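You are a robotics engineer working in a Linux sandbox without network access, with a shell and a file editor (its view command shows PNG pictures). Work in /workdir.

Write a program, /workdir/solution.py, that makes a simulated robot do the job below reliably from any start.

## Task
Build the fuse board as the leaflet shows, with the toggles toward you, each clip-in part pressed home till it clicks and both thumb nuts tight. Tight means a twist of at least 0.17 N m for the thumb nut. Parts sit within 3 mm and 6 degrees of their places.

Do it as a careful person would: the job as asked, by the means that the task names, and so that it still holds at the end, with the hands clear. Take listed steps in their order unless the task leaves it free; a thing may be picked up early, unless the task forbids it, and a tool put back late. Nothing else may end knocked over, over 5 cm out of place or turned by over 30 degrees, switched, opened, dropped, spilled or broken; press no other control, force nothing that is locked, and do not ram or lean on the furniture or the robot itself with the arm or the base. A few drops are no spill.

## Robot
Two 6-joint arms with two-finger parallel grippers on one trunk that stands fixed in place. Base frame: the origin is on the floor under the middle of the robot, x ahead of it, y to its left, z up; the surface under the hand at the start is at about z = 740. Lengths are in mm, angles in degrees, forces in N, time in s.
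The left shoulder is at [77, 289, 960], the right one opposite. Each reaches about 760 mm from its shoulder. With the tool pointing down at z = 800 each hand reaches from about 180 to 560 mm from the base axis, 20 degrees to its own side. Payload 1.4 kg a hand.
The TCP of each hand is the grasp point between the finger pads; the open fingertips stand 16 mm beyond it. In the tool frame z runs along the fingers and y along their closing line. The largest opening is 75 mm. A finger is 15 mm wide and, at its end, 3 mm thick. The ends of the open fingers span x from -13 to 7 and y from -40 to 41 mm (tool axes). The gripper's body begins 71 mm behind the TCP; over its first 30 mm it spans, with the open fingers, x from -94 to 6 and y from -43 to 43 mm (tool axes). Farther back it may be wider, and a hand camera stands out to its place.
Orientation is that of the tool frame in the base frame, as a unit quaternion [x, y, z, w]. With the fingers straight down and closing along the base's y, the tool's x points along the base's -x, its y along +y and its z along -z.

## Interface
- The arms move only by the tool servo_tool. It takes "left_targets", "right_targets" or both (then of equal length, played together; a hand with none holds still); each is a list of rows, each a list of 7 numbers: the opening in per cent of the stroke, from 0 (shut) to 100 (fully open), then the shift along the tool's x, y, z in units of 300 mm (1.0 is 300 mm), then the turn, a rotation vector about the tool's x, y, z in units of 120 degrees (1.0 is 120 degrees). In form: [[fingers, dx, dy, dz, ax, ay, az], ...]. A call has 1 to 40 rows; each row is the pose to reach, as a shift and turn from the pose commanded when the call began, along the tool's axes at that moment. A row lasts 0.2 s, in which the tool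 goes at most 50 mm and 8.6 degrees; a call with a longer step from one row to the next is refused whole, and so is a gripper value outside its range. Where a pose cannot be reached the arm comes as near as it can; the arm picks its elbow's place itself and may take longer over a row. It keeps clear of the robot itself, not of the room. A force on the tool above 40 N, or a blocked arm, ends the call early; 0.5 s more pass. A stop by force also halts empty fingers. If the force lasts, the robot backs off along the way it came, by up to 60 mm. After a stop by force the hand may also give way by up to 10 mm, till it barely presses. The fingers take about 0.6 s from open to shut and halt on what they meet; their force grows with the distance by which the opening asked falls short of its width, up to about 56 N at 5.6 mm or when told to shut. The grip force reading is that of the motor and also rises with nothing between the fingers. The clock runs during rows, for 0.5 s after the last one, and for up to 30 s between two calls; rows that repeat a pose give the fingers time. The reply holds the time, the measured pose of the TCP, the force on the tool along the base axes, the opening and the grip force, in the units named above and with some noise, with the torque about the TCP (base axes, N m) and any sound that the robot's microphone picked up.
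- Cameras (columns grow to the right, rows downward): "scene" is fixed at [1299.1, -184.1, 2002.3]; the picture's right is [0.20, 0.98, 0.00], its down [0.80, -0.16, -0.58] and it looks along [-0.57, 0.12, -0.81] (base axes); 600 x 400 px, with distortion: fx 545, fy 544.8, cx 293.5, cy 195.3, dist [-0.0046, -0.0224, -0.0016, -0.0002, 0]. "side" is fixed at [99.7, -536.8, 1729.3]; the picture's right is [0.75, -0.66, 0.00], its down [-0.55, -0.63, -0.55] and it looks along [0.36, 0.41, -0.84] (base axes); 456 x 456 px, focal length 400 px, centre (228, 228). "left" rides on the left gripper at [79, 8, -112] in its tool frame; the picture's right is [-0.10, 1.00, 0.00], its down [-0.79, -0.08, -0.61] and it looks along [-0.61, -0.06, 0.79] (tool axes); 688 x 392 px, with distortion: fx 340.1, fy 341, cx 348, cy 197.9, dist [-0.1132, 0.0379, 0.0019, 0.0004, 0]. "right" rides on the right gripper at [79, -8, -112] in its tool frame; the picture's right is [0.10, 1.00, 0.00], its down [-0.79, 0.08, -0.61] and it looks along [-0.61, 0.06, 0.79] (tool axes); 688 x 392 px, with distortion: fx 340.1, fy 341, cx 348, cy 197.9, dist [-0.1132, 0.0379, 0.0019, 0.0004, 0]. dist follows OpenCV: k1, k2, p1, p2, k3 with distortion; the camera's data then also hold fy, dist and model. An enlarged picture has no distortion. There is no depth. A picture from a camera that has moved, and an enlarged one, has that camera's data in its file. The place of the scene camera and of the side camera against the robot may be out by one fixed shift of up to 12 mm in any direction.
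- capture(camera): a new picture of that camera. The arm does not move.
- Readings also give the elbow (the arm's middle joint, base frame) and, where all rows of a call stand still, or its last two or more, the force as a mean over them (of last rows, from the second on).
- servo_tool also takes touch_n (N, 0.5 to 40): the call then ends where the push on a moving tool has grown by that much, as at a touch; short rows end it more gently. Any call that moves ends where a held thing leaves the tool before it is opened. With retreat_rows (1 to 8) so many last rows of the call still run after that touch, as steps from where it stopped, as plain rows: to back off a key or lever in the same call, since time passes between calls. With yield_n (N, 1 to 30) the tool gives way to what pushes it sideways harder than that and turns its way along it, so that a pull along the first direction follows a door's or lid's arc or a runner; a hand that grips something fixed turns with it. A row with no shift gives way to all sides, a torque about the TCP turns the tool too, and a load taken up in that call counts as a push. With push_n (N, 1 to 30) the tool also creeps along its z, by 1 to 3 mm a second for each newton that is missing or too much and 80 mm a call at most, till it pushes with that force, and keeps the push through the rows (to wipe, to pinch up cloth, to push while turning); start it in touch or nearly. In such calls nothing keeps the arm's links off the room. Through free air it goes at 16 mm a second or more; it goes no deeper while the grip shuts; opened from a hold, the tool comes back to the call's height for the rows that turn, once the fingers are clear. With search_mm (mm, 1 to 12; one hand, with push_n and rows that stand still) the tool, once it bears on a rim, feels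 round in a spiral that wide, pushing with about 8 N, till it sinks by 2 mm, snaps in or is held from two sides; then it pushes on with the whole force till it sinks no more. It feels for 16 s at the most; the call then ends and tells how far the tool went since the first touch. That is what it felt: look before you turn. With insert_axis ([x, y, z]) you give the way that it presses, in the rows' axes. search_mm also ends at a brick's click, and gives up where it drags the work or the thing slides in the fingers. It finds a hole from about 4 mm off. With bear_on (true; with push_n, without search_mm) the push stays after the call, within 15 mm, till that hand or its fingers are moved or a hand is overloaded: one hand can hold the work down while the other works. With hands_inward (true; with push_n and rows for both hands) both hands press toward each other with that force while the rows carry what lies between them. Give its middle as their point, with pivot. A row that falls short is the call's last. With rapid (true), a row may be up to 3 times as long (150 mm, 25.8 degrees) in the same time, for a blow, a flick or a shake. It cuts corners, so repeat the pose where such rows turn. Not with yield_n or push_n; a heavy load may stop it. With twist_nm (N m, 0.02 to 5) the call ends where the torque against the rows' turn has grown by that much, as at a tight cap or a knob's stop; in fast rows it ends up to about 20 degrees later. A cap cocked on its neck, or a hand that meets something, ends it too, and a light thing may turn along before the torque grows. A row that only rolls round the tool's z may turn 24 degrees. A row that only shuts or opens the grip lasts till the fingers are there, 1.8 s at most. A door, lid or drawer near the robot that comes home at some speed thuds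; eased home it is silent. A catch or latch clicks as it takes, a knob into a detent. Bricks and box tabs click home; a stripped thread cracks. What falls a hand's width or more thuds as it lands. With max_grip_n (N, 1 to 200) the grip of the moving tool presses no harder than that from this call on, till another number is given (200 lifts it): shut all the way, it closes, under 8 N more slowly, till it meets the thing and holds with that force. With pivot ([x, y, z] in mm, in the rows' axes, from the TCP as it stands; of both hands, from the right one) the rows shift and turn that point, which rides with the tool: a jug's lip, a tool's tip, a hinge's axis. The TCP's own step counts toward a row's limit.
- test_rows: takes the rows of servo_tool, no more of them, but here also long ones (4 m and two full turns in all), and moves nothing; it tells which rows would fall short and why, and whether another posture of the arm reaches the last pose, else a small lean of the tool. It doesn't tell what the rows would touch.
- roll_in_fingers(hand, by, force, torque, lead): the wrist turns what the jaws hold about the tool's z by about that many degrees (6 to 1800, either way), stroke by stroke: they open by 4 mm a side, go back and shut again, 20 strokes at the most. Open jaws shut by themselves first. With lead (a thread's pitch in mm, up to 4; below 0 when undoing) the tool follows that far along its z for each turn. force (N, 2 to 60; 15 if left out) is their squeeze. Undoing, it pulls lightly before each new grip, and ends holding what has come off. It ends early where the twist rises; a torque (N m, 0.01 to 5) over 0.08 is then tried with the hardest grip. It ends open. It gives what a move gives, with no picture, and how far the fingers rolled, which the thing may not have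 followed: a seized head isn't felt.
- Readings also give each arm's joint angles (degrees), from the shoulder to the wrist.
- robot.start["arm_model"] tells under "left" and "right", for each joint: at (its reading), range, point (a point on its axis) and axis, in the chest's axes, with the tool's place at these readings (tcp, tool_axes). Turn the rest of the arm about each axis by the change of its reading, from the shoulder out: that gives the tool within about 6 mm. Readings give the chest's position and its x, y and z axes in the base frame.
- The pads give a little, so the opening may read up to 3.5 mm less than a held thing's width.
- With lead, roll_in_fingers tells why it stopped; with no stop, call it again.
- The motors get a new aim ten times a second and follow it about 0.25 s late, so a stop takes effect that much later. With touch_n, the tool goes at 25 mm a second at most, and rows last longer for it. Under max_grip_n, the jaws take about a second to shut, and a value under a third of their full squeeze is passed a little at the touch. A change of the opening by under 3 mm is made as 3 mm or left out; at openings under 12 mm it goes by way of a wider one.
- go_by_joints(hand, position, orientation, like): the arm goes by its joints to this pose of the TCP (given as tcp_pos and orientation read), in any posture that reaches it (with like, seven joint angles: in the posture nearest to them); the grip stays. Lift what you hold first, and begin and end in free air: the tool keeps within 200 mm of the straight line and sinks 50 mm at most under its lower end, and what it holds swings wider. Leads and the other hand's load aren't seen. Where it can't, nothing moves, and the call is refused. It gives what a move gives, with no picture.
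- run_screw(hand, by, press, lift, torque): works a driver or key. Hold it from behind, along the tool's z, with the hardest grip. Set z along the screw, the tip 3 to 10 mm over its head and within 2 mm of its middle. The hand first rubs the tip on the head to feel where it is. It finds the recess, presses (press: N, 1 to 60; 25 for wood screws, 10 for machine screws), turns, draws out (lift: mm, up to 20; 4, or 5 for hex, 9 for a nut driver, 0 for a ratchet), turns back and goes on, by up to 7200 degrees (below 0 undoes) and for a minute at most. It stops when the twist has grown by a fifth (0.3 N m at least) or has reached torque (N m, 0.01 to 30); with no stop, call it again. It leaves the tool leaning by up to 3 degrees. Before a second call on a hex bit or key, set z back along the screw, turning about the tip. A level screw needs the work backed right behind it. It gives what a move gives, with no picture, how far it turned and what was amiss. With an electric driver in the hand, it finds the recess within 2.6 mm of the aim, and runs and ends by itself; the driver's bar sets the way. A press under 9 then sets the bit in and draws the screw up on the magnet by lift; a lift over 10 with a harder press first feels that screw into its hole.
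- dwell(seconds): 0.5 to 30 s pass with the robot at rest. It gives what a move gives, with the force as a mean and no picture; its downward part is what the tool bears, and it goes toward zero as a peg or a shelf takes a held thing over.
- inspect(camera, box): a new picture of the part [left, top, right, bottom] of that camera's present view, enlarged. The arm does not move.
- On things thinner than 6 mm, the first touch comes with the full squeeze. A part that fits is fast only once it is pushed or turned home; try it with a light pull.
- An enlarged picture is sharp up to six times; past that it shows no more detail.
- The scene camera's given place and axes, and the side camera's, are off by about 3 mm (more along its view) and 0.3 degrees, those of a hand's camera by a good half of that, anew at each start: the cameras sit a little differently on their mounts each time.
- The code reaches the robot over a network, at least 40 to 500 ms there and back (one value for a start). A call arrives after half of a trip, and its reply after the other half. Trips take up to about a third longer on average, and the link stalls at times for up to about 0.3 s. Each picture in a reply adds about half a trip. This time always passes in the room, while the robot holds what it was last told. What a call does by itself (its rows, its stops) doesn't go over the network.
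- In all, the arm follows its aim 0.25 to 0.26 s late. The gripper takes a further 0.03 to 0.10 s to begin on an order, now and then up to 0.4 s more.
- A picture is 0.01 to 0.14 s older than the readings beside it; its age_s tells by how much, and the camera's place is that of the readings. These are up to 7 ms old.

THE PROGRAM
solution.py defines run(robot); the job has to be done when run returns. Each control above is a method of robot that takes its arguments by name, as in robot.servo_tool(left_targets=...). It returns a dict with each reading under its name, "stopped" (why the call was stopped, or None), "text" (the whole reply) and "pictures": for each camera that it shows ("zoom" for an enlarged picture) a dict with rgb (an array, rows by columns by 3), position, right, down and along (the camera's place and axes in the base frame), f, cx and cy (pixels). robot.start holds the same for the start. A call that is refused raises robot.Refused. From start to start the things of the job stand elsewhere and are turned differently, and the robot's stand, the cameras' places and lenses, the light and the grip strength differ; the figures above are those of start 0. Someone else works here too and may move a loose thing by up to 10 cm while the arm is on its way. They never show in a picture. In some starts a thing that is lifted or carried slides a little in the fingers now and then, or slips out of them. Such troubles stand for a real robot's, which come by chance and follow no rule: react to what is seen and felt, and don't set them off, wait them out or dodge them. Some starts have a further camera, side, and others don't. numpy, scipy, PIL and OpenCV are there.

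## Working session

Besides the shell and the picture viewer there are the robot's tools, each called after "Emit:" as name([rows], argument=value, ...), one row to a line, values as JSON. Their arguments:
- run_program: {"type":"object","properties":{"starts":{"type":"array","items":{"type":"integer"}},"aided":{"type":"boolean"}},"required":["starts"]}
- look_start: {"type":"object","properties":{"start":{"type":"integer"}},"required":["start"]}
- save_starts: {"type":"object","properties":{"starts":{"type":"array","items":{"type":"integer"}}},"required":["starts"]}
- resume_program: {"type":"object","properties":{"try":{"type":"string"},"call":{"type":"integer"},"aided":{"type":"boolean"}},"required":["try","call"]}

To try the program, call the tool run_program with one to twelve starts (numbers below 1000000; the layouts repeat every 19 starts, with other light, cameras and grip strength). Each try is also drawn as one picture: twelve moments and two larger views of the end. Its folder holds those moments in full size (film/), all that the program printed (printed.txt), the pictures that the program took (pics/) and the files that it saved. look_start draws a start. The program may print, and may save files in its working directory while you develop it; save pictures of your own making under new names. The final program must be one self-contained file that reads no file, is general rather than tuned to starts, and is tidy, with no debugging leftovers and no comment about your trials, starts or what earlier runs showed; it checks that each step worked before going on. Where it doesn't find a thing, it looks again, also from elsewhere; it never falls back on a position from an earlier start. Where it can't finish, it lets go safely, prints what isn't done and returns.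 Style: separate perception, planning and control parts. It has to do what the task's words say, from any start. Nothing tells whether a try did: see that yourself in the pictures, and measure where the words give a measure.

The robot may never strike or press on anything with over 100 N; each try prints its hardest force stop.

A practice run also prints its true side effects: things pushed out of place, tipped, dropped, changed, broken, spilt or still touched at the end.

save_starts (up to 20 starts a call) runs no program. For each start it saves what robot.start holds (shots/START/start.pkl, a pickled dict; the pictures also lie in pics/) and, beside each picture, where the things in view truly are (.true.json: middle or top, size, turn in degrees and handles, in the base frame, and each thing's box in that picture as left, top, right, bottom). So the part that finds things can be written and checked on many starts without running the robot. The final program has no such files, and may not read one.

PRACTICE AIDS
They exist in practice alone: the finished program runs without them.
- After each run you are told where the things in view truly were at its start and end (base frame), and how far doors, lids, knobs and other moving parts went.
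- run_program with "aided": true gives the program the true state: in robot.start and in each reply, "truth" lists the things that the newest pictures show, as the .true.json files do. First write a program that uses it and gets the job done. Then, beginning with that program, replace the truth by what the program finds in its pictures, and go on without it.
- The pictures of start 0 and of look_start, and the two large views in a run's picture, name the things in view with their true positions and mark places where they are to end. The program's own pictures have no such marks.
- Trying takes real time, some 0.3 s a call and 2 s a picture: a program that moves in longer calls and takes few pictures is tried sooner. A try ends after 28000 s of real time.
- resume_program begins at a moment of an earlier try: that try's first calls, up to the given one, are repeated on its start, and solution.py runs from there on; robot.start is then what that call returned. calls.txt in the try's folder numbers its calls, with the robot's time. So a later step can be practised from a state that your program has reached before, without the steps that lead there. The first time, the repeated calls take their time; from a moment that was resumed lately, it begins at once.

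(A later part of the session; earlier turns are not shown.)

```bash
cd /workdir && cat src/80_job* src/90_hands* src/95_run*
```

```text
# ======================================================================================
# The scene: what is known about the things on the table, and how it is kept true
# ======================================================================================

# Bearing from the shoulder, distance from it, height, yaw and lean of a hand that looks over its half of the table.
LOOKOUTS = ((25, 250, 1040, 0, 8), (-5, 260, 1080, 0, 14), (-35, 280, 1080, 0, 14),
            (-10, 330, 960, 70, -10), (10, 330, 960, -70, -10), (-20, 400, 1030, 30, 14))
GOOD_FIT, HELD_FIT = .38, .3
HOLD_SPREAD = np.array([1, .5, 1, 1.2, 2.5, 1.2])


@dataclass(eq=False)
class Part:
    kind: Kind
    frame: np.ndarray
    seated: bool = False

    @property
    def middle(self):
        return apply(self.frame, self.kind.shape.middle)

    @property
    def corners(self):
        return apply(self.frame, self.kind.hull.corners)


class Scene:
    def __init__(self, robot):
        self.calibration = Calibration(pose(rot_z(-90), (480, 0, TABLE)))
        self.arms = [Arm(robot, name, self.calibration) for name in SIDES]
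        self.cameras = Cameras(robot, self.arms)
        self.leaflet = self.board @ shift(0, 170, 0)
        self.parts = []

    @property
    def board(self):
        return self.calibration.board

    @property
    def area(self):
        """The part of the bench round the board where things can lie."""
        return self.board[:2, 3:] + [[-300, 400], [-600, 600]]

    def other(self, arm):
        return self.arms[arm is self.arms[0]]

    def placed(self, without):
        for arm in self.arms:
            if arm.held:
                arm.held.frame = arm.tool @ inverse(arm.hold)
        return [part for part in self.parts if part is not without]

    def obstacles(self, without=None):
        return ([(BOARD_HULL, self.board), (LEAFLET.hull, self.leaflet), (TRUNK, np.eye(4))]
                + [(part.kind.hull, part.frame) for part in self.placed(without)])

    def scenery(self, without=None):
        return [(BOARD, self.board), (LEAFLET.shape, self.leaflet)] + [(part.kind.shape, part.frame) for part in self.placed(without)]

    def travel(self, arm, posture, opening=None):
        load = arm.held and apply(inverse(arm.hold), arm.held.kind.skin)
        obstacles = self.obstacles(arm.held) + self.other(arm).body()
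        arm.model.base = arm.model.usual_base
        arm.follow(plan_route(arm, arm.joints, posture, max(arm.width, opening or 0), obstacles, load), opening=opening)

    def park(self, arm):
        if np.abs(arm.joints - arm.home).max() > 8:
            self.travel(arm, arm.home)

    def sight_board(self, arm, view, doubt):
        """Fit the board in a hand's picture and let that improve the calibration."""
        fit = fit_pose([view], BOARD, self.board, doubt * np.array([9, 9, 9, 2.5, 2.5, 2.5]), pivot=view.frame)
        fit = fit_pose([view], BOARD, fit.frame, (3, 3, 3, 1, 1, 1), pivot=fit.frame, count=600)
        if fit.score > .4 and fit.points > 150:
            self.calibration.add(arm.side, arm.motors, arm.slack, view.frame, fit)
            return True
        return False

    def calibrate(self):
        for arm in self.arms:
            arm.anchor()
            self.park(arm)
        fit = find_board(self.cameras.take('scene', cube_round(np.array([480, 0, TABLE]), 330)))
        self.calibration.restart(pose(rot_z(heading(fit.frame[:3, 0])), (*fit.frame[:2, 3], TABLE)))
        self.leaflet = self.board @ shift(0, 170, 0)
        for arm in self.arms:
            eyes, seen = [], 0
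            while seen < 6 and len(eyes) < 10:
                target = self.board[:3, 3] + 20 * Z
                self.travel(arm, plan_viewpoint(arm, target, max(220, 340 - 30 * seen), self.obstacles(), eyes))
                view = self.cameras.take(arm.name)
                eyes.append(view.frame[:3, 3])
                seen += self.sight_board(arm, view, max(.25, 1 / (1 + seen)))
            self.park(arm)
        for name in self.cameras.fixed:
            view = self.cameras.take(name, apply(self.board, BOARD.corners))
            fit = fit_pose([view], BOARD, self.board, (8, 8, 8, .3, .3, .3), pivot=view.frame)
            if fit.score > GOOD_FIT:
                self.cameras.corrections[name] = self.board @ inverse(fit.frame)

    def overview(self):
        """Pictures of the whole table from the fixed cameras and from both hands."""
        views = []
        for name in self.cameras.fixed:
            for x, y in itertools.product((-115, 175), (-400, 0, 400)):
                tile = self.board[:3, 3] + (x, y, 0) + list(itertools.product((-170, 170), (-230, 230), (0, 70)))
                views.append(self.cameras.take(name, tile, 6))
        for arm in self.arms:
            for bearing, distance, height, yaw, lean in LOOKOUTS:
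                place = (60, 300 * arm.side, height) + rot_z(bearing * arm.side) @ X * distance
                posture = arm.model.solve(pose(pointing_down((bearing + yaw) * arm.side, lean), place))
                if arm.model.margins(posture).min() > 1:
                    self.travel(arm, posture)
                    views.append(self.cameras.take(arm.name))
            self.park(arm)
        return views

    def take_stock(self):
        views = self.overview()
        known = [(BOARD_HULL, self.board), (TRUNK, np.eye(4))]
        self.cameras.rebalance(views, known)
        survey = Survey(views, known)
        self.leaflet = find_leaflet(survey.best_views(LEAFLET.shape, self.board @ shift(0, 225, 0), 5), self.board)
        survey.accept(LEAFLET, self.leaflet)
        self.parts = [Part(kind, frame) for kind, frame, _ in survey.find_all([kind for kind, _ in ASSEMBLY], self.area)]

    def search(self, part):
        """Find a part anew near its last place."""
        spot, eyes = np.r_[part.middle[:2], TABLE + 15], []
        arm = self.arms[int(spot[1] < 0)]
        self.parts.remove(part)
        views = []
        for _ in range(3):
            self.travel(arm, plan_viewpoint(arm, spot, 270, self.obstacles(), eyes))
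            views.append(self.cameras.take(arm.name))
            eyes.append(views[-1].frame[:3, 3])
        views += [self.cameras.take(name, cube_round(spot, 170), 6) for name in self.cameras.fixed]
        score, frame = Survey(views, self.obstacles()).find(part.kind, spot[:2, None] + [-150, 150])
        if score < LEAST_MATCH:
            raise Trouble(f'the {part.kind.name} is not to be found')
        part.frame = frame
        self.parts.append(part)

    def match(self, view, part, frame, spread, pivot=None):
        """Fit a part to a picture; the score tells how well both edges and colour agree."""
        others = self.scenery(part)
        fit = fit_pose([view], part.kind.shape, frame, spread, others, pivot)
        fit.score *= min(1, fit.points / 40) * min(1, .4 + key_share(view, part.kind, fit.frame, others))
        return fit

    def relocate(self, part, view):
        """Bring a loose part's pose up to date from a close picture. Returns whether it is still about where it was."""
        kind, middle = part.kind, shift(part.middle)
        guesses = [part.frame]
        if not kind.round:
            guesses += [middle @ pose(rot_z(180)) @ inverse(middle) @ part.frame, part.frame @ pose(rot_z(180))]
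        guesses = [guess for index, guess in enumerate(guesses) if all(distance_between(kind, guess, other) > 1 for other in guesses[:index])]
        for doubt in (4, 12):
            spread = (doubt, doubt, 1.5, .4, .4, .01 if kind.round else 2 + doubt)
            fits = [self.match(view, part, guess, spread) for guess in guesses]
            guess, best = max(zip(guesses, fits), key=lambda pair: pair[1].score + .03 * (pair[1] is fits[0]))
            if best.score > GOOD_FIT:
                frame = weigh_fits(kind.shape, guess, middle, np.diag(np.square((20, 20, 1, .2, .2, 20))), [(view, best)], 110 / kind.shape.radius)
                stayed, part.frame = distance_between(kind, frame, part.frame) < 9, frame
                return stayed
        raise Lost(part, 'is not where it was')

    def refit_held(self, arm, views):
        """Measure how a part sits in the fingers. A picture only tells where it is across the line of sight."""
        part, pads = arm.held, arm.tool @ shift(0, 0, 8)
        frame = arm.tool @ inverse(arm.hold)
        slide = unit(pads[2, :3] * (1, 0, 1))
        for doubt in (1, 3):
            spread = HOLD_SPREAD * (doubt, 1, doubt, 1, doubt, 1)
            fits = [self.match(view, part, frame, spread * (2.5, 2, 2.5, 1, 1.5, 1), pads) for view in views]
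            if fits[0].score > HELD_FIT:
                break
        else:
            raise Trouble(f'the {part.kind.name} does not sit in the fingers as it should')
        good = [(view, fit) for view, fit in zip(views, fits) if fit.score > HELD_FIT]
        part.frame = weigh_fits(part.kind.shape, frame, pads, doubt_matrix(spread, 1.5 * doubt * slide), good,
                                150 / part.kind.shape.radius if len(views) > 1 else 20)
        arm.hold = inverse(part.frame) @ arm.tool

    def register(self, arm):
        """Set an arm's model right for the place at hand by its picture of the board. Returns the picture."""
        view = self.cameras.take(arm.name)
        built = Shape(BOARD.solids + [solid.moved(inverse(self.board) @ part.frame) for part in self.parts
                                      if part.seated for solid in part.kind.shape.solids])
        loose = [(part.kind.shape, part.frame) for part in self.placed(None) if not part.seated]
        fit = fit_pose([view], built, self.board, (1.2, 1.2, 1.2, .25, .25, .25), loose, view.frame, 1200)
        if fit.score > .3:
            arm.model.base = self.board @ inverse(fit.frame) @ arm.model.base
            arm.sighted(view, False)
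        return view


# ======================================================================================
# Control: taking, passing, setting down and seating parts
# ======================================================================================

class Handler:
    def __init__(self, scene):
        self.scene, self.cameras = scene, scene.cameras

    def look_at_held(self, arm, fixed=()):
        if abs(arm.width - arm.held_width) > 4.5:
            raise arm.loss()
        corners = apply(arm.tool @ inverse(arm.hold), arm.held.kind.hull.corners)
        views = [self.cameras.take(arm.name, corners, 2.5)] + [self.cameras.take(name, corners, 6) for name in fixed]
        self.scene.refit_held(arm, views)

    @staticmethod
    def reach(arm, hover, goal, tolerance):
        """Go straight from a pose in the clear to a goal."""
        arm.settle(hover, 12 * unit(hover[:3, 3] - goal[:3, 3]), 1.5, 2)
        arm.move(goal, 40)
        for _ in range(2):
            if norm(arm.tool[:3, 3] - goal[:3, 3]) > tolerance:
                arm.move(goal, SLOW)

    def close_on(self, arm, part, hold, width):
        arm.grip(0, part.kind.squeeze)
        if abs(arm.width + 1 - width) > 4:
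            raise Trouble(f'the fingers did not close on the {part.kind.name} as they should')
        miss = untwist(inverse(part.frame @ hold) @ arm.tool)
        arm.held, arm.hold, arm.held_width = part, hold @ twist(miss * (1, 0, 1, 0, 1, 0)), arm.width

    def let_go(self, arm):
        """Open the fingers and draw them back. Returns the part."""
        part, opening = arm.held, min(STROKE, arm.width + 1 + 2 * FINGER_GAP)
        arm.anchor()
        part.frame, arm.held = arm.tool @ inverse(arm.hold), None
        arm.grip(opening)
        self.withdraw(arm)
        return part

    def withdraw(self, arm):
        """Draw an empty hand back into the clear."""
        if arm.opening == 0:
            arm.grip(min(STROKE, max(arm.width + 1 + 2 * FINGER_GAP, 24)))
        obstacles = self.scene.obstacles() + self.scene.other(arm).body()
        if clearances(arm, arm.joints[None], [arm.width], obstacles, 20)[0] < 15:
            arm.move(plan_approach(arm, arm.tool, arm.width, obstacles), 50, free=False)

    def lift(self, arm):
        load = apply(inverse(arm.hold), arm.held.kind.skin)
        arm.move(plan_approach(arm, arm.tool, arm.width, self.scene.obstacles(arm.held), Z[None], load), 50, free=False)

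    def take(self, part, move):
        scene, arm = self.scene, move.arm
        hold, opening = move.grip.tools, min(STROKE, move.grip.widths + 2 * FINGER_GAP)
        part.frame = move.start
        scene.park(scene.other(arm))
        hover = plan_approach(arm, part.frame @ hold, opening, scene.obstacles())
        scene.travel(arm, arm.posture(hover), opening)
        if not scene.relocate(part, self.cameras.take(arm.name)):
            raise Trouble(f'the {part.kind.name} lies otherwise than was thought')
        part.frame = min(part.frame @ part.kind.twins, key=lambda frame: norm(untwist(inverse(move.start) @ frame)))
        goal = part.frame @ hold
        self.reach(arm, shift(hover[:3, 3] - (move.start @ hold)[:3, 3]) @ goal, goal, 2)
        self.close_on(arm, part, hold, move.grip.widths)
        self.lift(arm)
        self.look_at_held(arm)

    def hover_over(self, arm, frame):
        """Carry the held part to a place straight above a pose. Returns the height."""
        load = apply(inverse(arm.hold), arm.held.kind.skin)
        hover = plan_approach(arm, frame @ arm.hold, arm.width, self.scene.obstacles(arm.held), Z[None], load)
        self.scene.travel(arm, arm.posture(hover))
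        return hover[2, 3] - (frame @ arm.hold)[2, 3]

    def set_down(self, arm, frame):
        height = self.hover_over(arm, frame)
        self.look_at_held(arm)
        arm.settle(shift(height * Z) @ frame @ arm.hold, 12 * Z, 1.5)
        arm.move(shift(8 * Z) @ frame @ arm.hold, 50)
        arm.move(shift(-2 * Z) @ frame @ arm.hold, SLOW, free=False)
        part = self.let_go(arm)
        part.frame = frame
        self.scene.relocate(part, self.cameras.take(arm.name))

    def hand_over(self, giver, frame, grip):
        scene, taker, part = self.scene, self.scene.other(giver), giver.held
        scene.travel(giver, giver.posture(frame @ giver.hold))
        self.look_at_held(giver)
        opening, back = min(STROKE, grip.widths + 2 * FINGER_GAP), shift(0, 0, -45)
        scene.travel(taker, taker.posture(giver.tool @ inverse(giver.hold) @ grip.tools @ back), opening)
        frame = giver.tool @ inverse(giver.hold)
        fit = scene.match(self.cameras.take(taker.name), part, frame, (3, 3, 3, 1.5, 1.5, 1.5))
        part.frame = fit.frame if fit.score > HELD_FIT else frame
        goal = part.frame @ grip.tools
        self.reach(taker, goal @ back, goal, 2)
        self.close_on(taker, part, grip.tools, grip.widths)
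        giver.held = None
        giver.grip(min(STROKE, giver.width + 1 + 2 * FINGER_GAP))
        giver.move(giver.tool @ back, 50, free=False)
        scene.park(giver)
        self.look_at_held(taker)

    def line_up(self, arm, frame, tolerance, fixed=()):
        """Hold a part still at a pose over the board, as checked by the cameras."""
        corners = arm.held.kind.hull.corners
        for attempt in range(6):
            self.scene.register(arm)
            self.look_at_held(arm, () if attempt else fixed)
            misses = apply(arm.held.frame, corners) - apply(frame, corners)
            if norm(misses * (1, 1, .5)).max() < tolerance * (1 + attempt / 6):
                return
            arm.settle(frame @ arm.hold, 12 * Z, 1, 2)
        raise Trouble(f'the {arm.held.kind.name} cannot be held still over its seat')

    def enter(self, arm, seat):
        """Bring the held part into its seat, as far as it goes without force."""
        scene, part = self.scene, arm.held
        place, turn = scene.board @ shift(seat[:3, 3]), pose(seat[:3, :3])
        for share in (1, .6, .3):
            way = plan_entry(arm, ways_in(part.kind, seat, share), place, turn @ arm.hold, scene.obstacles(part))
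            if way:
                break
        else:
            raise Trouble(f'the {part.kind.name} cannot be brought to its seat with this grip')
        first = place @ way[0][0] @ turn
        height = self.hover_over(arm, first)
        self.line_up(arm, shift(height * Z) @ first, 3.5, self.cameras.fixed)
        arm.move(first @ arm.hold, 40)
        self.line_up(arm, first, 2.2)
        for step, force in way[1:]:
            arm.move(place @ step @ turn @ arm.hold, SLOW, free=False, push=arm.lean(place[:3, :3] @ force, place[:3, 3]))
        return place[:3, :3] @ (way[-1][1] * (.5, .5, 0))

    def raise_grip(self, arm, frame):
        """Where the fingers would keep a part from going home, take it again a little higher."""
        tools = pose(place=np.outer(np.arange(7), Z)) @ frame @ arm.hold
        room = clearances(arm, arm.model.solve(tools), [arm.width], self.scene.obstacles(arm.held), 2.5)
        if room[0] < min(1.2, room[-1] - 1):
            part, width = arm.held, arm.width + 1
            arm.anchor()
            arm.held = None
            arm.grip(width + 7)
            arm.move(shift(Z) @ tools[room.argmax()], SLOW, free=False)
            part.frame = shift(Z) @ frame
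            self.close_on(arm, part, inverse(frame) @ tools[room.argmax()], width)

    def clip_in(self, arm, seat):
        scene, part, clicks = self.scene, arm.held, arm.clicks
        aside = self.enter(arm, seat)
        if arm.clicks == clicks:
            self.raise_grip(arm, scene.board @ seat)
            arm.press((scene.board @ seat)[:3, 3], aside)
        if arm.clicks == clicks:
            self.lift(arm)
            raise Trouble(f'the {part.kind.name} did not click')
        self.let_go(arm)
        part.frame, part.seated = scene.board @ seat, True

    def lay_on(self, arm, seat):
        """Put the hood over the rail's parts and the studs."""
        scene, part = self.scene, arm.held
        self.enter(arm, seat)
        arm.anchor()
        if apply(inverse(scene.board @ seat) @ arm.tool @ inverse(arm.hold), part.kind.hull.corners[:4])[:, 2].mean() > 2.5:
            self.lift(arm)
            raise Trouble(f'the {part.kind.name} did not go down')
        self.let_go(arm)
        part.frame, part.seated = scene.board @ seat, True


# ======================================================================================
# The job
# ======================================================================================

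class Job:
    def __init__(self, scene):
        self.scene, self.hands = scene, Handler(scene)

    def plan(self, kind, seat):
        """The next move toward a seat, and the part that it is for."""
        scene, plans = self.scene, []
        holder = next((arm for arm in scene.arms if arm.held), None)
        for part in [holder.held] if holder else [part for part in scene.parts if part.kind is kind and not part.seated]:
            obstacles = scene.obstacles(part)
            takings = [Options.held(holder)] if holder else [Options.at(arm, kind, grips_of(kind), part.frame, obstacles) for arm in scene.arms]
            plans.append((plan_move(kind, takings, scene.arms, scene.board @ seat, scene.area, obstacles), part))
        return min((plan for plan in plans if plan[0]), key=lambda plan: plan[0].cost, default=(None, None))

    def advance(self, kind, seat):
        """Make one move. Returns whether the seat is now filled."""
        move, part = self.plan(kind, seat)
        if move is None:
            raise Trouble(f'there is no way to bring a {kind.name} to its place')
        if not move.arm.held:
            self.hands.take(part, move)
        if move.action == 'seat':
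            fit = {HOOD: self.hands.lay_on}.get(kind, self.hands.clip_in)
            fit(move.arm, inverse(self.scene.board) @ move.goal)
        elif move.action == 'set down':
            self.hands.set_down(move.arm, move.goal)
        else:
            self.hands.hand_over(move.arm, move.goal, move.second_grip)
        return part.seated

    def recover(self, trouble):
        for arm in self.scene.arms:
            if not arm.aim_known:
                arm.anchor()
            if not arm.held:
                self.hands.withdraw(arm)
        if isinstance(trouble, Lost):
            self.scene.search(trouble.part)

    def install(self, kind, seat):
        trouble = None
        for _ in range(12):
            try:
                if trouble:
                    self.recover(trouble)
                trouble = None
                if self.advance(kind, seat):
                    return
            except Trouble as new:
                trouble = new
        raise Trouble(f'the {kind.name} could not be fitted: {trouble}')
```

```bash
cd /workdir && cat src/50_survey*; cat dev/hooks.py dev/exp12.py dev/tail.py dev/off.py dev/resume.py dev/log.sh dev/build.sh
```

```text
# ======================================================================================
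# Perception: finding things by their colours in many pictures at once
# ======================================================================================

LEVELS = 60
UNSEEN = LEVELS ** 3
LEAST_MATCH = .3


def colour_features(rgb):
    """Brightness, redness and blueness of balanced colours."""
    logs = np.log(rgb + .06)
    return np.stack([logs.mean(-1), logs[..., 0] - logs[..., 1], logs[..., 2] - logs[..., 1]], -1)


def colour_codes(rgb):
    return np.minimum(np.sqrt(rgb) * 36, LEVELS - 1).astype(np.int32) @ np.array([LEVELS ** 2, LEVELS, 1], np.int32)


@functools.cache
def agreements():
    """For each paint and each quantised colour, how well they agree compared with the best paint."""
    colours = colour_features(((np.indices((LEVELS,) * 3).reshape(3, -1).T + .5) / 36) ** 2)
    likelihoods = []
    for mean, spread in zip(colour_features(PALETTE), PAINT_SPREADS):
        axes = rot_x(heading(mean[1:] + (.05, -.08)))
        likelihoods.append((1 + norm((colours - mean) @ axes / spread) ** 2 / 6) ** -4.5 / spread.prod() ** .5)
    likelihoods = np.array(likelihoods) * np.where(np.isin(range(len(PALETTE)), (WOOD, WHITE)), 2.5, 1)[:, None]
    return np.c_[np.sqrt(likelihoods / likelihoods.max(0)), np.zeros(len(PALETTE))].astype(np.float32)


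def wood_balance(colours):
    """The gains that give the table top, which most of these colours come from, its usual colour."""
    warmth = (colours[:, 0] + 1.) / (colours[:, 2] + 1.)
    return PALETTE[WOOD] / (np.median(colours[warmth >= np.median(warmth)], 0) + 1)


class Swatch:
    """A view's quantised colours, without the places that known things cover."""

    def __init__(self, view, known=()):
        self.view, self.codes = view, colour_codes(cv2.GaussianBlur(view.raw, (0, 0), .7) * view.balance.astype(np.float32))
        self.codes[view.valid == 0] = UNSEEN
        self.hide([*view.blockers, *known])

    def hide(self, things):
        for shape, frame in things:
            for solid in shape.solids:
                corners = apply(frame, solid.corners)
                if apply(inverse(self.view.frame), corners)[:, 2].min() > 15:
                    outline = cv2.convexHull(np.round(self.view.project(corners)).astype(np.int32))
                    cv2.fillConvexPoly(self.codes, outline, UNSEEN)

    def at(self, points):
        pixels = np.clip(self.view.project(points) + .5, 0, np.array(self.codes.shape[::-1]) - 1).astype(int)
        return self.codes[pixels[..., 1], pixels[..., 0]]


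SIGHTS = rot_z(np.arange(16) * 22.5) @ rot_y(np.arange(5)[:, None] * 15 + 7.5) @ Z


class Template:
    """Painted points on a kind of part as it lies and in the air round it, and from where each can be seen."""

    def __init__(self, kind, rest):
        self.kind, self.rest = kind, rest
        random, shape = np.random.default_rng(0), Shape([solid.moved(rest) for solid in kind.shape.solids])
        eyes = shape.middle + 1500 * SIGHTS.reshape(-1, 3)
        hits = []
        for eye in eyes[::5]:
            rays = unit(random.uniform(shape.low, shape.high, (600, 3)) - eye)
            distance, paint, normal = shape.trace(eye, rays)
            hit = np.isfinite(distance)
            hits.append(np.c_[eye + distance[hit, None] * rays[hit], normal[hit], paint[hit]])
        hits = random.permutation(np.vstack(hits))
        paints = [paint for paint in np.unique(hits[:, 6]).astype(int) if paint == kind.key or np.mean(hits[:, 6] == paint) > .06]
        self.marks = [self.mark(shape, hits[hits[:, 6] == paint], paint) for paint in paints]
        groups = [hits[hits[:, 6] == paint][:24 if paint == kind.key and len(paints) > 1 else 48] for paint in paints]
        points, normals, _ = np.split(np.vstack(groups), (3, 6), 1)
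        facing = [(shape.trace(eye, unit(points - eye))[0] > norm(points - eye) - .5) * np.sum(normals * unit(eye - points), 1) for eye in eyes]
        air, gap = random.uniform(shape.low - [15, 15, 0], shape.high + [15, 15, 0], (4000, 3)), 4 + shape.radius / 30
        air = air[np.abs(shape.gaps(air, 30) - gap - 1) < 1][:80]
        lines = air + np.multiply.outer(np.linspace(-1.5, 1.5, 31) * shape.radius, SIGHTS.reshape(-1, 1, 3))
        clear = shape.gaps(lines.reshape(-1, 3), gap).reshape(lines.shape[:3]).min(0) > gap - 1
        self.points, self.weights = np.vstack([points, air]), np.c_[np.maximum(facing, 0), clear].reshape(*SIGHTS.shape[:2], -1)
        sizes = [len(group) for group in groups + [air]]
        self.paints, self.groups = np.repeat(paints + [WOOD], sizes), np.repeat(np.eye(len(sizes)), sizes, 0)
        self.unseen_shares = np.array([.5 if np.mean(hits[:, 6] == paint) < .3 else .2 for paint in paints] + [.5])

    @staticmethod
    def mark(shape, hits, paint):
        """The middle and the size of the largest patch of a paint."""
        patches = [hits[Shape([solid]).gaps(hits[:, :3], 9) < 8, :3] for solid in shape.solids if solid.paint == paint]
        patch = max(patches, key=len)
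        return paint, np.median(patch, 0), max(4, np.sqrt(patch[:, :2].std(0).prod()))

    def shares(self, swatches, frames):
        """For some poses on the table, how much of each paint agrees with the pictures and how much is seen."""
        points = apply(frames, self.points)
        agreed, seen = np.zeros((2, *points.shape[:2]))
        for swatch in swatches:
            near = np.nonzero(swatch.view.covers(swatch.view.project(frames[:, :3, 3])) | (self.kind.shape.radius > 80))[0]
            codes = swatch.at(points[near])
            x, y, z = unit(apply(inverse(frames[near]), swatch.view.frame[None, :3, 3])[:, 0]).T
            steep, round_about = np.degrees(np.arccos(z)) // 15, np.round(heading((x, y)) / 22.5) % 16
            weights = self.weights[np.minimum(steep, 4).astype(int), round_about.astype(int)] * (codes != UNSEEN)
            agreed[near] += weights * agreements()[self.paints, codes]
            seen[near] += weights
        return agreed @ self.groups, seen @ self.groups

    def scores(self, swatches, places):
        """How well each place (x, y and yaw) suits the pictures, from zero to one."""
        agreed, seen = self.shares(swatches, table_poses(places.reshape(-1, 3)))
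        return np.exp(np.log((agreed + 4 * self.unseen_shares) / (seen + 4)).mean(1)).reshape(places.shape[:-1])

    def seeds(self, swatches, area, known):
        """Places, at all yaws, that put a patch of paint where the pictures show most of it."""
        yaws = np.arange(0, 360, 15) if len(self.kind.twins) < 3 else np.zeros(1)
        places = []
        for paint, middle, size in self.marks:
            grid = np.stack(np.meshgrid(*(np.arange(*limits, size / 1.5) for limits in area), TABLE + middle[2], indexing='ij'), -1)[:, :, 0]
            codes = np.array([swatch.at(grid) for swatch in swatches])
            share = agreements()[paint, codes].sum(0) / ((codes != UNSEEN).sum(0) + .5 + len(swatches) / 20)
            share = cv2.GaussianBlur(share, (0, 0), 1.2)
            peaks = share == cv2.dilate(share, np.ones((5, 5)))
            peaks[peaks] = gaps(grid[peaks] * [1, 1, 0] + (TABLE + 8) * Z, known, 1) > 0
            spots = grid[peaks][np.argsort(-share[peaks])[:12], :2]
            places.append(np.dstack([spots[:, None] - (rot_z(yaws) @ middle)[:, :2], np.tile(yaws, (len(spots), 1))]))
        return np.vstack(places)

    def search(self, swatches, area, known):
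        """The best poses for the part in an area, with their scores."""
        places = self.seeds(swatches, area, known)
        scores = self.scores(swatches, places)
        best = np.argsort(-scores.max(1))[:6, None]
        places = places[best, np.argsort(-scores, 1)[best[:, 0], :3]].reshape(-1, 3)
        random = np.random.default_rng(0)
        spread = np.array([3 + self.kind.shape.radius / 8] * 2 + [10])
        for shrink in .75 ** np.arange(7):
            trials = places[:, None] + random.normal(size=(len(places), 24, 3)) * spread * shrink * (np.arange(24) > 0)[:, None]
            scores = self.scores(swatches, trials)
            kept = np.argsort(-scores.max(1))[:max(6, len(places) - 4)]
            places, scores = trials[kept, scores[kept].argmax(1)], scores[kept].max(1)
        return list(zip(scores, table_poses(places) @ self.rest))


def table_poses(places):
    return pose(rot_z(places[:, 2]), np.c_[places[:, :2], np.full(len(places), TABLE)])


@functools.cache
def templates_of(kind):
    return [Template(kind, rest) for rest in kind.rests]


def distance_between(kind, first, second):
    """How far a part's corners go from one pose to another, or to one that looks the same."""
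    return norm(apply(first @ kind.twins, kind.hull.corners) - apply(second, kind.hull.corners)).max(1).min()


def flat_spread(doubt, turn):
    return doubt, doubt, .1, .1, .1, turn


def key_share(view, kind, frame, others):
    """How much of a part's telling paint shows where it should; a half where none of it can be seen."""
    pixels = view.project(apply(frame, kind.key_points))
    _, paint, _, owner = view.trace([(kind.shape, frame), *others, *view.blockers], pixels)
    pixels = np.unique(np.round(pixels[(paint == kind.key) & (owner == 0) & view.covers(pixels)] / 2).astype(int) * 2, axis=0)
    return (agreements()[kind.key, colour_codes(view.lookup(view.raw, pixels) * view.balance)].sum() + 4) / (len(pixels) + 8)


def find_board(view):
    """The best fit of the board anywhere in front of the robot."""
    fits = [fit_pose([view], BOARD, pose(rot_z(-90), (x, y, TABLE)), flat_spread(18, 4), count=200)
            for x in range(440, 570, 40) for y in range(-180, 181, 45)]
    best = max(fits, key=lambda fit: fit.score)
    return fit_pose([view], BOARD, best.frame, (4, 4, 4, .5, .5, 1))


def find_leaflet(views, board):
    """The leaflet stands behind the board and faces the robot."""
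    fits = [fit_pose(views, LEAFLET.shape, board @ shift(x, y, 0), flat_spread(22, 5), count=50)
            for x in range(-150, 151, 50) for y in (180, 225, 270)]
    return max(fits, key=lambda fit: fit.score).frame


class Survey:
    """Pictures of the table, in which parts are looked for one after the other."""

    def __init__(self, views, known):
        self.known = list(known)
        self.swatches = [Swatch(view, known) for view in views]

    def best_views(self, shape, frame, count):
        points = apply(frame, shape.corners[::len(shape.corners) // 16 + 1])
        sizes = [np.mean(swatch.at(points) != UNSEEN) ** 3 * swatch.view.f / norm(swatch.view.frame[:3, 3] - frame[:3, 3])
                 for swatch in self.swatches]
        return [self.swatches[index].view for index in np.argsort(sizes)[::-1][:count] if sizes[index] > .2 * max(sizes)]

    def find(self, kind, area):
        """The score and pose of the best match for a kind of part in an area."""
        matches = []
        for score, frame in sorted((match for template in templates_of(kind) for match in template.search(self.swatches, area, self.known)),
                                   key=lambda match: -match[0]):
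            middle = apply(frame, kind.shape.middle)[:2]
            differs = all(distance_between(kind, frame, other) > 9 for _, other, _ in matches)
            if differs and np.all((middle > area[:, 0]) & (middle < area[:, 1])) and self.has_room(kind, frame):
                if not matches or (score > .7 * matches[0][0] and len(matches) < 4):
                    doubt = flat_spread(3 + kind.shape.radius / 15, 6)
                    fit = fit_pose(self.best_views(kind.shape, frame, 4), kind.shape, frame, doubt, self.known, count=100)
                    matches.append((score, frame, fit))
        scored = [(score * np.sqrt(fit.score), fit.frame) for score, _, fit in matches if self.has_room(kind, fit.frame)]
        return max(scored, key=lambda match: match[0], default=(0, None))

    def has_room(self, kind, frame):
        room = gaps(apply(frame, np.vstack([kind.hull.middle, kind.skin])), self.known, 1)
        return room[0] > 0 and room.min() > -5

    def accept(self, kind, frame):
        self.known.append((kind.hull, frame))
        for swatch in self.swatches:
            swatch.hide([(kind.hull, frame)])

    def find_all(self, kinds, area):
        """Find one part for each entry of a list of kinds, the large ones first."""
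        found = []
        for _, alike in itertools.groupby(sorted(kinds, key=lambda kind: -kind.shape.radius), lambda kind: kind.shape.radius):
            alike, matches = list(alike), {}
            while alike:
                for kind in set(alike) - set(matches):
                    matches[kind] = self.find(kind, area)
                kind = max(matches, key=lambda kind: matches[kind][0])
                score, frame = matches.pop(kind)
                alike.remove(kind)
                if score > LEAST_MATCH:
                    found.append((kind, frame, score))
                    self.accept(kind, frame)
                    matches = {kind: match for kind, match in matches.items() if match[0] > .55 and self.has_room(kind, match[1])}
        return found


# ---------------- development hooks ----------------
import pickle,time,sys,traceback,re
np.set_printoptions(precision=1,suppress=True,linewidth=220)
_DBG=open('dbg.txt','w',buffering=1)
def dbg(*a): print(*a,file=_DBG)
LOG=[];STATE={'n':0,'calls':0,'truth':{}}
def dump(view):
    return dict(png=cv2.imencode('.png',view.raw)[1],f=view.f,centre=view.centre,valid=cv2.imencode('.png',view.valid)[1],frame=view.frame,balance=view.balance.copy(),size=view.size,margin=view.margin,
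                blockers=[([(s.paint,s.corners) for s in sh.solids],fr) for sh,fr in view.blockers],name=view.camera)
def overlay(view,things,tag,others=()):
    im=np.clip(view.raw[...,::-1]*view.balance[::-1]*115,0,255).astype('u1')
    for (shape,frame),col in zip(things,[(0,0,255),(0,255,0),(255,0,255)]*9):
        try: o=Outline(view,shape,frame,others)
        except Exception: continue
        for p in o.pixels: cv2.circle(im,tuple(np.round(p*16).astype(int)),10,col,-1,cv2.LINE_AA,4)
    STATE['n']+=1;cv2.putText(im,tag,(4,im.shape[0]-6),0,.5,(0,255,255),1);cv2.imwrite('v%03d.jpg'%STATE['n'],im);return 'v%03d'%STATE['n']
def wrap(cls,name,after=None,before=None):
    old=getattr(cls,name) if not isinstance(cls,dict) else cls[name]
    def new(*a,**k):
        pre=before(*a,**k) if before else None
        r=old(*a,**k)
        if after: after(r,pre,*a,**k)
        return r
    if isinstance(cls,dict): cls[name]=new
    else: setattr(cls,name,new)
def save(): pickle.dump(LOG,open('log.pkl','wb'))
class Counting:
    def __init__(s,robot): s.robot=robot;s.start=robot.start;s.Refused=robot.Refused
    def __getattr__(s,n):
        f=getattr(s.robot,n)
        def g(**k):
            STATE['calls']+=1;r=f(**k)
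            extra=[l for l in r.get('text','').split('\n') if not re.match(r'(time_s|stops so far|left_|right_|chest|left joints allow|right joints allow)',l) and l.strip()]
            if n not in('capture','inspect') and extra: dbg('      said[%d]'%STATE['calls'],' | '.join(extra)[:300])
            if r.get('truth'): STATE['last']=[t for t in r['truth'] if isinstance(t,dict)]
            return r
        return g
KN={k.name:k for k,_ in ASSEMBLY}
def checkpoint(scene):
    st=dict(cal=(scene.calibration.first_board,scene.calibration.values,scene.calibration.sightings),leaflet=scene.leaflet,corr=scene.cameras.corrections,bal=scene.cameras.balances,
            wide={n:dump(v) for n,v in scene.cameras.wide.items()},parts=[(p.kind.name,{k:v for k,v in vars(p).items() if k!='kind'}) for p in scene.parts],
            arms=[({k:v for k,v in vars(a).items() if k not in('robot','calibration','friction','held','reply')},vars(a.friction),a.held and scene.parts.index(a.held)) for a in scene.arms])
    pickle.dump(st,open('ck%d.pkl'%STATE['calls'],'wb'));dbg('CHECKPOINT',STATE['calls'],'t',max(a.reply['time_s'] for a in scene.arms))
def undump(d):
    v=View.__new__(View);v.raw=cv2.imdecode(d['png'],1);v.valid=cv2.imdecode(d['valid'],0);v.slopes={}
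    for k in ('f','centre','frame','balance','size','margin'): setattr(v,k,d[k])
    v.camera=v.name=d['name'];v.blockers=[(Shape([Solid(p,*np.split(c,2)) for p,c in sh]),fr) for sh,fr in d['blockers']];return v
def restore(robot,blob,calls):
    import base64,zlib
    st=pickle.loads(zlib.decompress(base64.b85decode(blob)));scene=Scene.__new__(Scene);C=scene.calibration=Calibration(st['cal'][0]);C.values,C.sightings=st['cal'][1:];C.refit()
    scene.leaflet=st['leaflet'];scene.parts=[Part(KN[n],**d) for n,d in st['parts']];scene.arms=[]
    for d,fr,h in st['arms']:
        a=Arm.__new__(Arm);a.push=np.zeros(6);vars(a).update(d);a.robot=robot;a.calibration=C;a.friction=Friction();a.clicks=0;'widening' in fr and vars(a.friction).update(fr);a.held=None if h is None else scene.parts[h];a.reply={'time_s':0};scene.arms.append(a)
    c=scene.cameras=Cameras.__new__(Cameras);c.robot=robot;c.arms={a.name:a for a in scene.arms};c.wide={n:undump(d) for n,d in st['wide'].items()};c.fixed=[n for n in c.wide if n not in c.arms];c.corrections=st['corr'];c.balances=st['bal']
    STATE['calls']=calls;return scene
def r2(a): return np.round(a,2).tolist()
VERB=1
def _fol(r,pre,self,path,speed=FAST,*a,**k):
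    if VERB>1: dbg('      follow',self.name[0],speed,'miss',r2(self.joints-path[-1]),self.tool[:3,3]-self.model.tool(path[-1])[:3,3])
wrap(Arm,'follow',_fol)
wrap(Arm,'settle',lambda r,pre,self,tool,*a,**k: dbg('    settle',(STATE['calls']-pre)//2,untwist(inverse(tool)@self.tool)),lambda *a,**k:STATE['calls'])
wrap(Arm,'grip',lambda r,pre,self,*a,**k: dbg('    grip',self.name,a,self.width,self.reply[self.name+'_gripper_force']))
wrap(Handler,'reach',lambda r,pre,arm,hover,goal,*a: dbg('    reach',untwist(inverse(goal)@arm.tool),'q',arm.joints.round()));Handler.reach=staticmethod(Handler.reach)
def _m(r,pre,self,view,part,frame,spread,pivot=None):
    P=pivot if pivot is not None else shift(part.middle)
    v=overlay(view,[(part.kind.shape,r.frame)],part.kind.name,self.scenery(part))
    if VERB: dbg('      match',view.camera,'%.2f n%d'%(r.score,r.points),untwist(inverse(P)@r.frame@inverse(frame)@P),v)
wrap(Scene,'match',_m)
def true_middle(part):
    c=[t for t in STATE.get('last',[]) if part.kind.name.split()[-1] in t['name'] and part.kind.name.split()[0] in t['name']]
    if c:
        t=min(c,key=lambda t:norm(t['centre']-part.middle));return 'TRUE-est %s tilt %s yaw %s'%(t['centre']-part.middle,t.get('tilt'),t.get('yaw'))
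wrap(Scene,'refit_held',lambda r,pre,self,arm,views: dbg('    refit',untwist(inverse(arm.hold)@pre),true_middle(arm.held)),lambda self,arm,views:arm.hold)
wrap(Scene,'register',lambda r,pre,self,arm: dbg('    register',untwist(inverse(arm.tool)@arm.model.base@inverse(pre)@arm.tool),overlay(r,[(BOARD,self.board)],'board',self.scenery()[1:])),lambda self,arm:arm.model.base)
wrap(Scene,'overview',lambda r,pre,self: STATE.__setitem__('views',r))
def _ts(r,pre,self,*a,**k):
    pickle.dump([('survey',dump(v)) for v in STATE['views']]+[('board',self.board,self.calibration.values)],open('survey%d.pkl'%STATE['calls'],'wb'))
    dbg('stock',[(p.kind.name[:2]+p.kind.name.split()[-1][:2],*p.middle[:2].round().astype(int).tolist()) for p in self.parts if not p.seated])
wrap(Scene,'take_stock',_ts)
FR=open('fric.txt','w',buffering=1)
def _fl(self,path,speed=FAST,opening=None,free=True,push=None): return self.aims_along(path,speed)[1]*free
wrap(Arm,'follow',lambda r,pre,self,path,speed=FAST,*a,**k: pre.any() and print(self.side,speed,[k for k,_ in ASSEMBLY].index(self.held.kind) if self.held else -1,*r2(self.joints),*pre,*r2(self.aim-self.motors),*r2(self.joints-path[-1]),*r2(self.burden(self.joints)/(self.held.kind.weight if self.held else 1)),file=FR),_fl)
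def _pl(r,pre,self,kind,seat):
    m,p=r
    if m: dbg('MOVE',kind.name,m.arm.name,m.action,'%.1f'%m.cost,'at',p.middle[:2].round(),'grip',m.grip.tools[:3,3],m.grip.tools[:3,2],m.grip.tools[:3,0],m.grip.widths,'goal',m.goal[:3,3],'%.0fs'%(time.process_time()-pre))
wrap(Job,'plan',_pl,lambda *a:time.process_time())
wrap(Job,'recover',lambda r,pre,self,t: checkpoint(self.scene),lambda self,t: dbg('TROUBLE',t,[(f.name,f.lineno) for f in traceback.extract_tb(t.__traceback__)][1:] if VERB>1 else [f.name for f in traceback.extract_tb(t.__traceback__) if f.name!='new'][1:]))
wrap(Job,'install',None,lambda self,kind,seat:(checkpoint(self.scene),dbg('STEP',[i for i,(k,s) in enumerate(ASSEMBLY) if s is seat][0],kind.name)))
def off(arm):
    A=STATE['seat'];return untwist(inverse(pose(A[0],A[1][:3,3]))@arm.tool@inverse(arm.hold)@inverse(A[1])@pose(A[0],A[1][:3,3]))
def _en(self,arm,seat): STATE['seat']=(self.scene.board[:3,:3],self.scene.board@seat);checkpoint(self.scene)
wrap(Handler,'enter',lambda r,pre,self,arm,seat: STATE.pop('seat') and None,_en)
wrap(Arm,'move',lambda r,pre,self,*a,**k: 'seat' in STATE and self.held and dbg('    at',off(self),self.reply[self.name+'_ft_force'],self.joints.round() if not 'push' in k else ''))
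wrap(Handler,'look_at_held',lambda r,pre,self,arm,*a: 'seat' in STATE and dbg('    measured',off(arm)))
wrap(Arm,'anchor',None,lambda self: dbg('    anchor',self.reply.get(self.name+'_ft_force'),'clicks',self.clicks))
def run(robot):
    robot=Counting(robot)
    if 'BLOB' in globals(): scene=restore(robot,BLOB,CALLS)
    else: scene=Scene(robot);scene.calibrate();scene.take_stock()
    job=Job(scene)
    for i,(kind,seat) in enumerate(ASSEMBLY):
        if i in STEPS: job.install(kind,seat)
    checkpoint(scene)
_run=run
def run(robot):
    try: _run(robot)
    except Exception: dbg(traceback.format_exc()[-900:])
exec(open('/workdir/dev/tools.py').read())
import base64,zlib
_cwd=os.getcwd();os.makedirs('/tmp/off',exist_ok=True);os.chdir('/tmp/off');exec(open('/workdir/dev/hooks.py').read());os.chdir(_cwd)
def ck(path):
    return restore(None,base64.b85encode(zlib.compress(open(path,'rb').read())),0)
import sys,pickle,zlib,base64,numpy as np,cv2
# resume.py runs/NNN/ckN.pkl [python lines] -> dev/blob.py
st=pickle.load(open(sys.argv[1],'rb'))
for d in st['wide'].values(): d['png']=cv2.imencode('.png',np.zeros((4,4,3),'u1'))[1]
n=int(sys.argv[1].split('ck')[-1][:-4])
open('/workdir/dev/blob.py','w').write('BLOB=%r\nCALLS=%d\n'%(base64.b85encode(zlib.compress(pickle.dumps(st))),n)+'\n'.join(sys.argv[2:])+'\n')
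#!/bin/bash
# log.sh RUN [from] : condensed debug log
grep -v "refit\|register\|settle\|CHECK\|  grip \|match\|reach \[" /workdir/runs/$1*/dbg.txt -h | cut -c1-${3:-150} | tail -n +${2:-1}
#!/bin/bash
# build.sh [extra files]: solution.py = src/*.py + extras
cd /workdir; cat src/*.py "$@" > solution.py; python3 -m py_compile solution.py && wc -l solution.py
```

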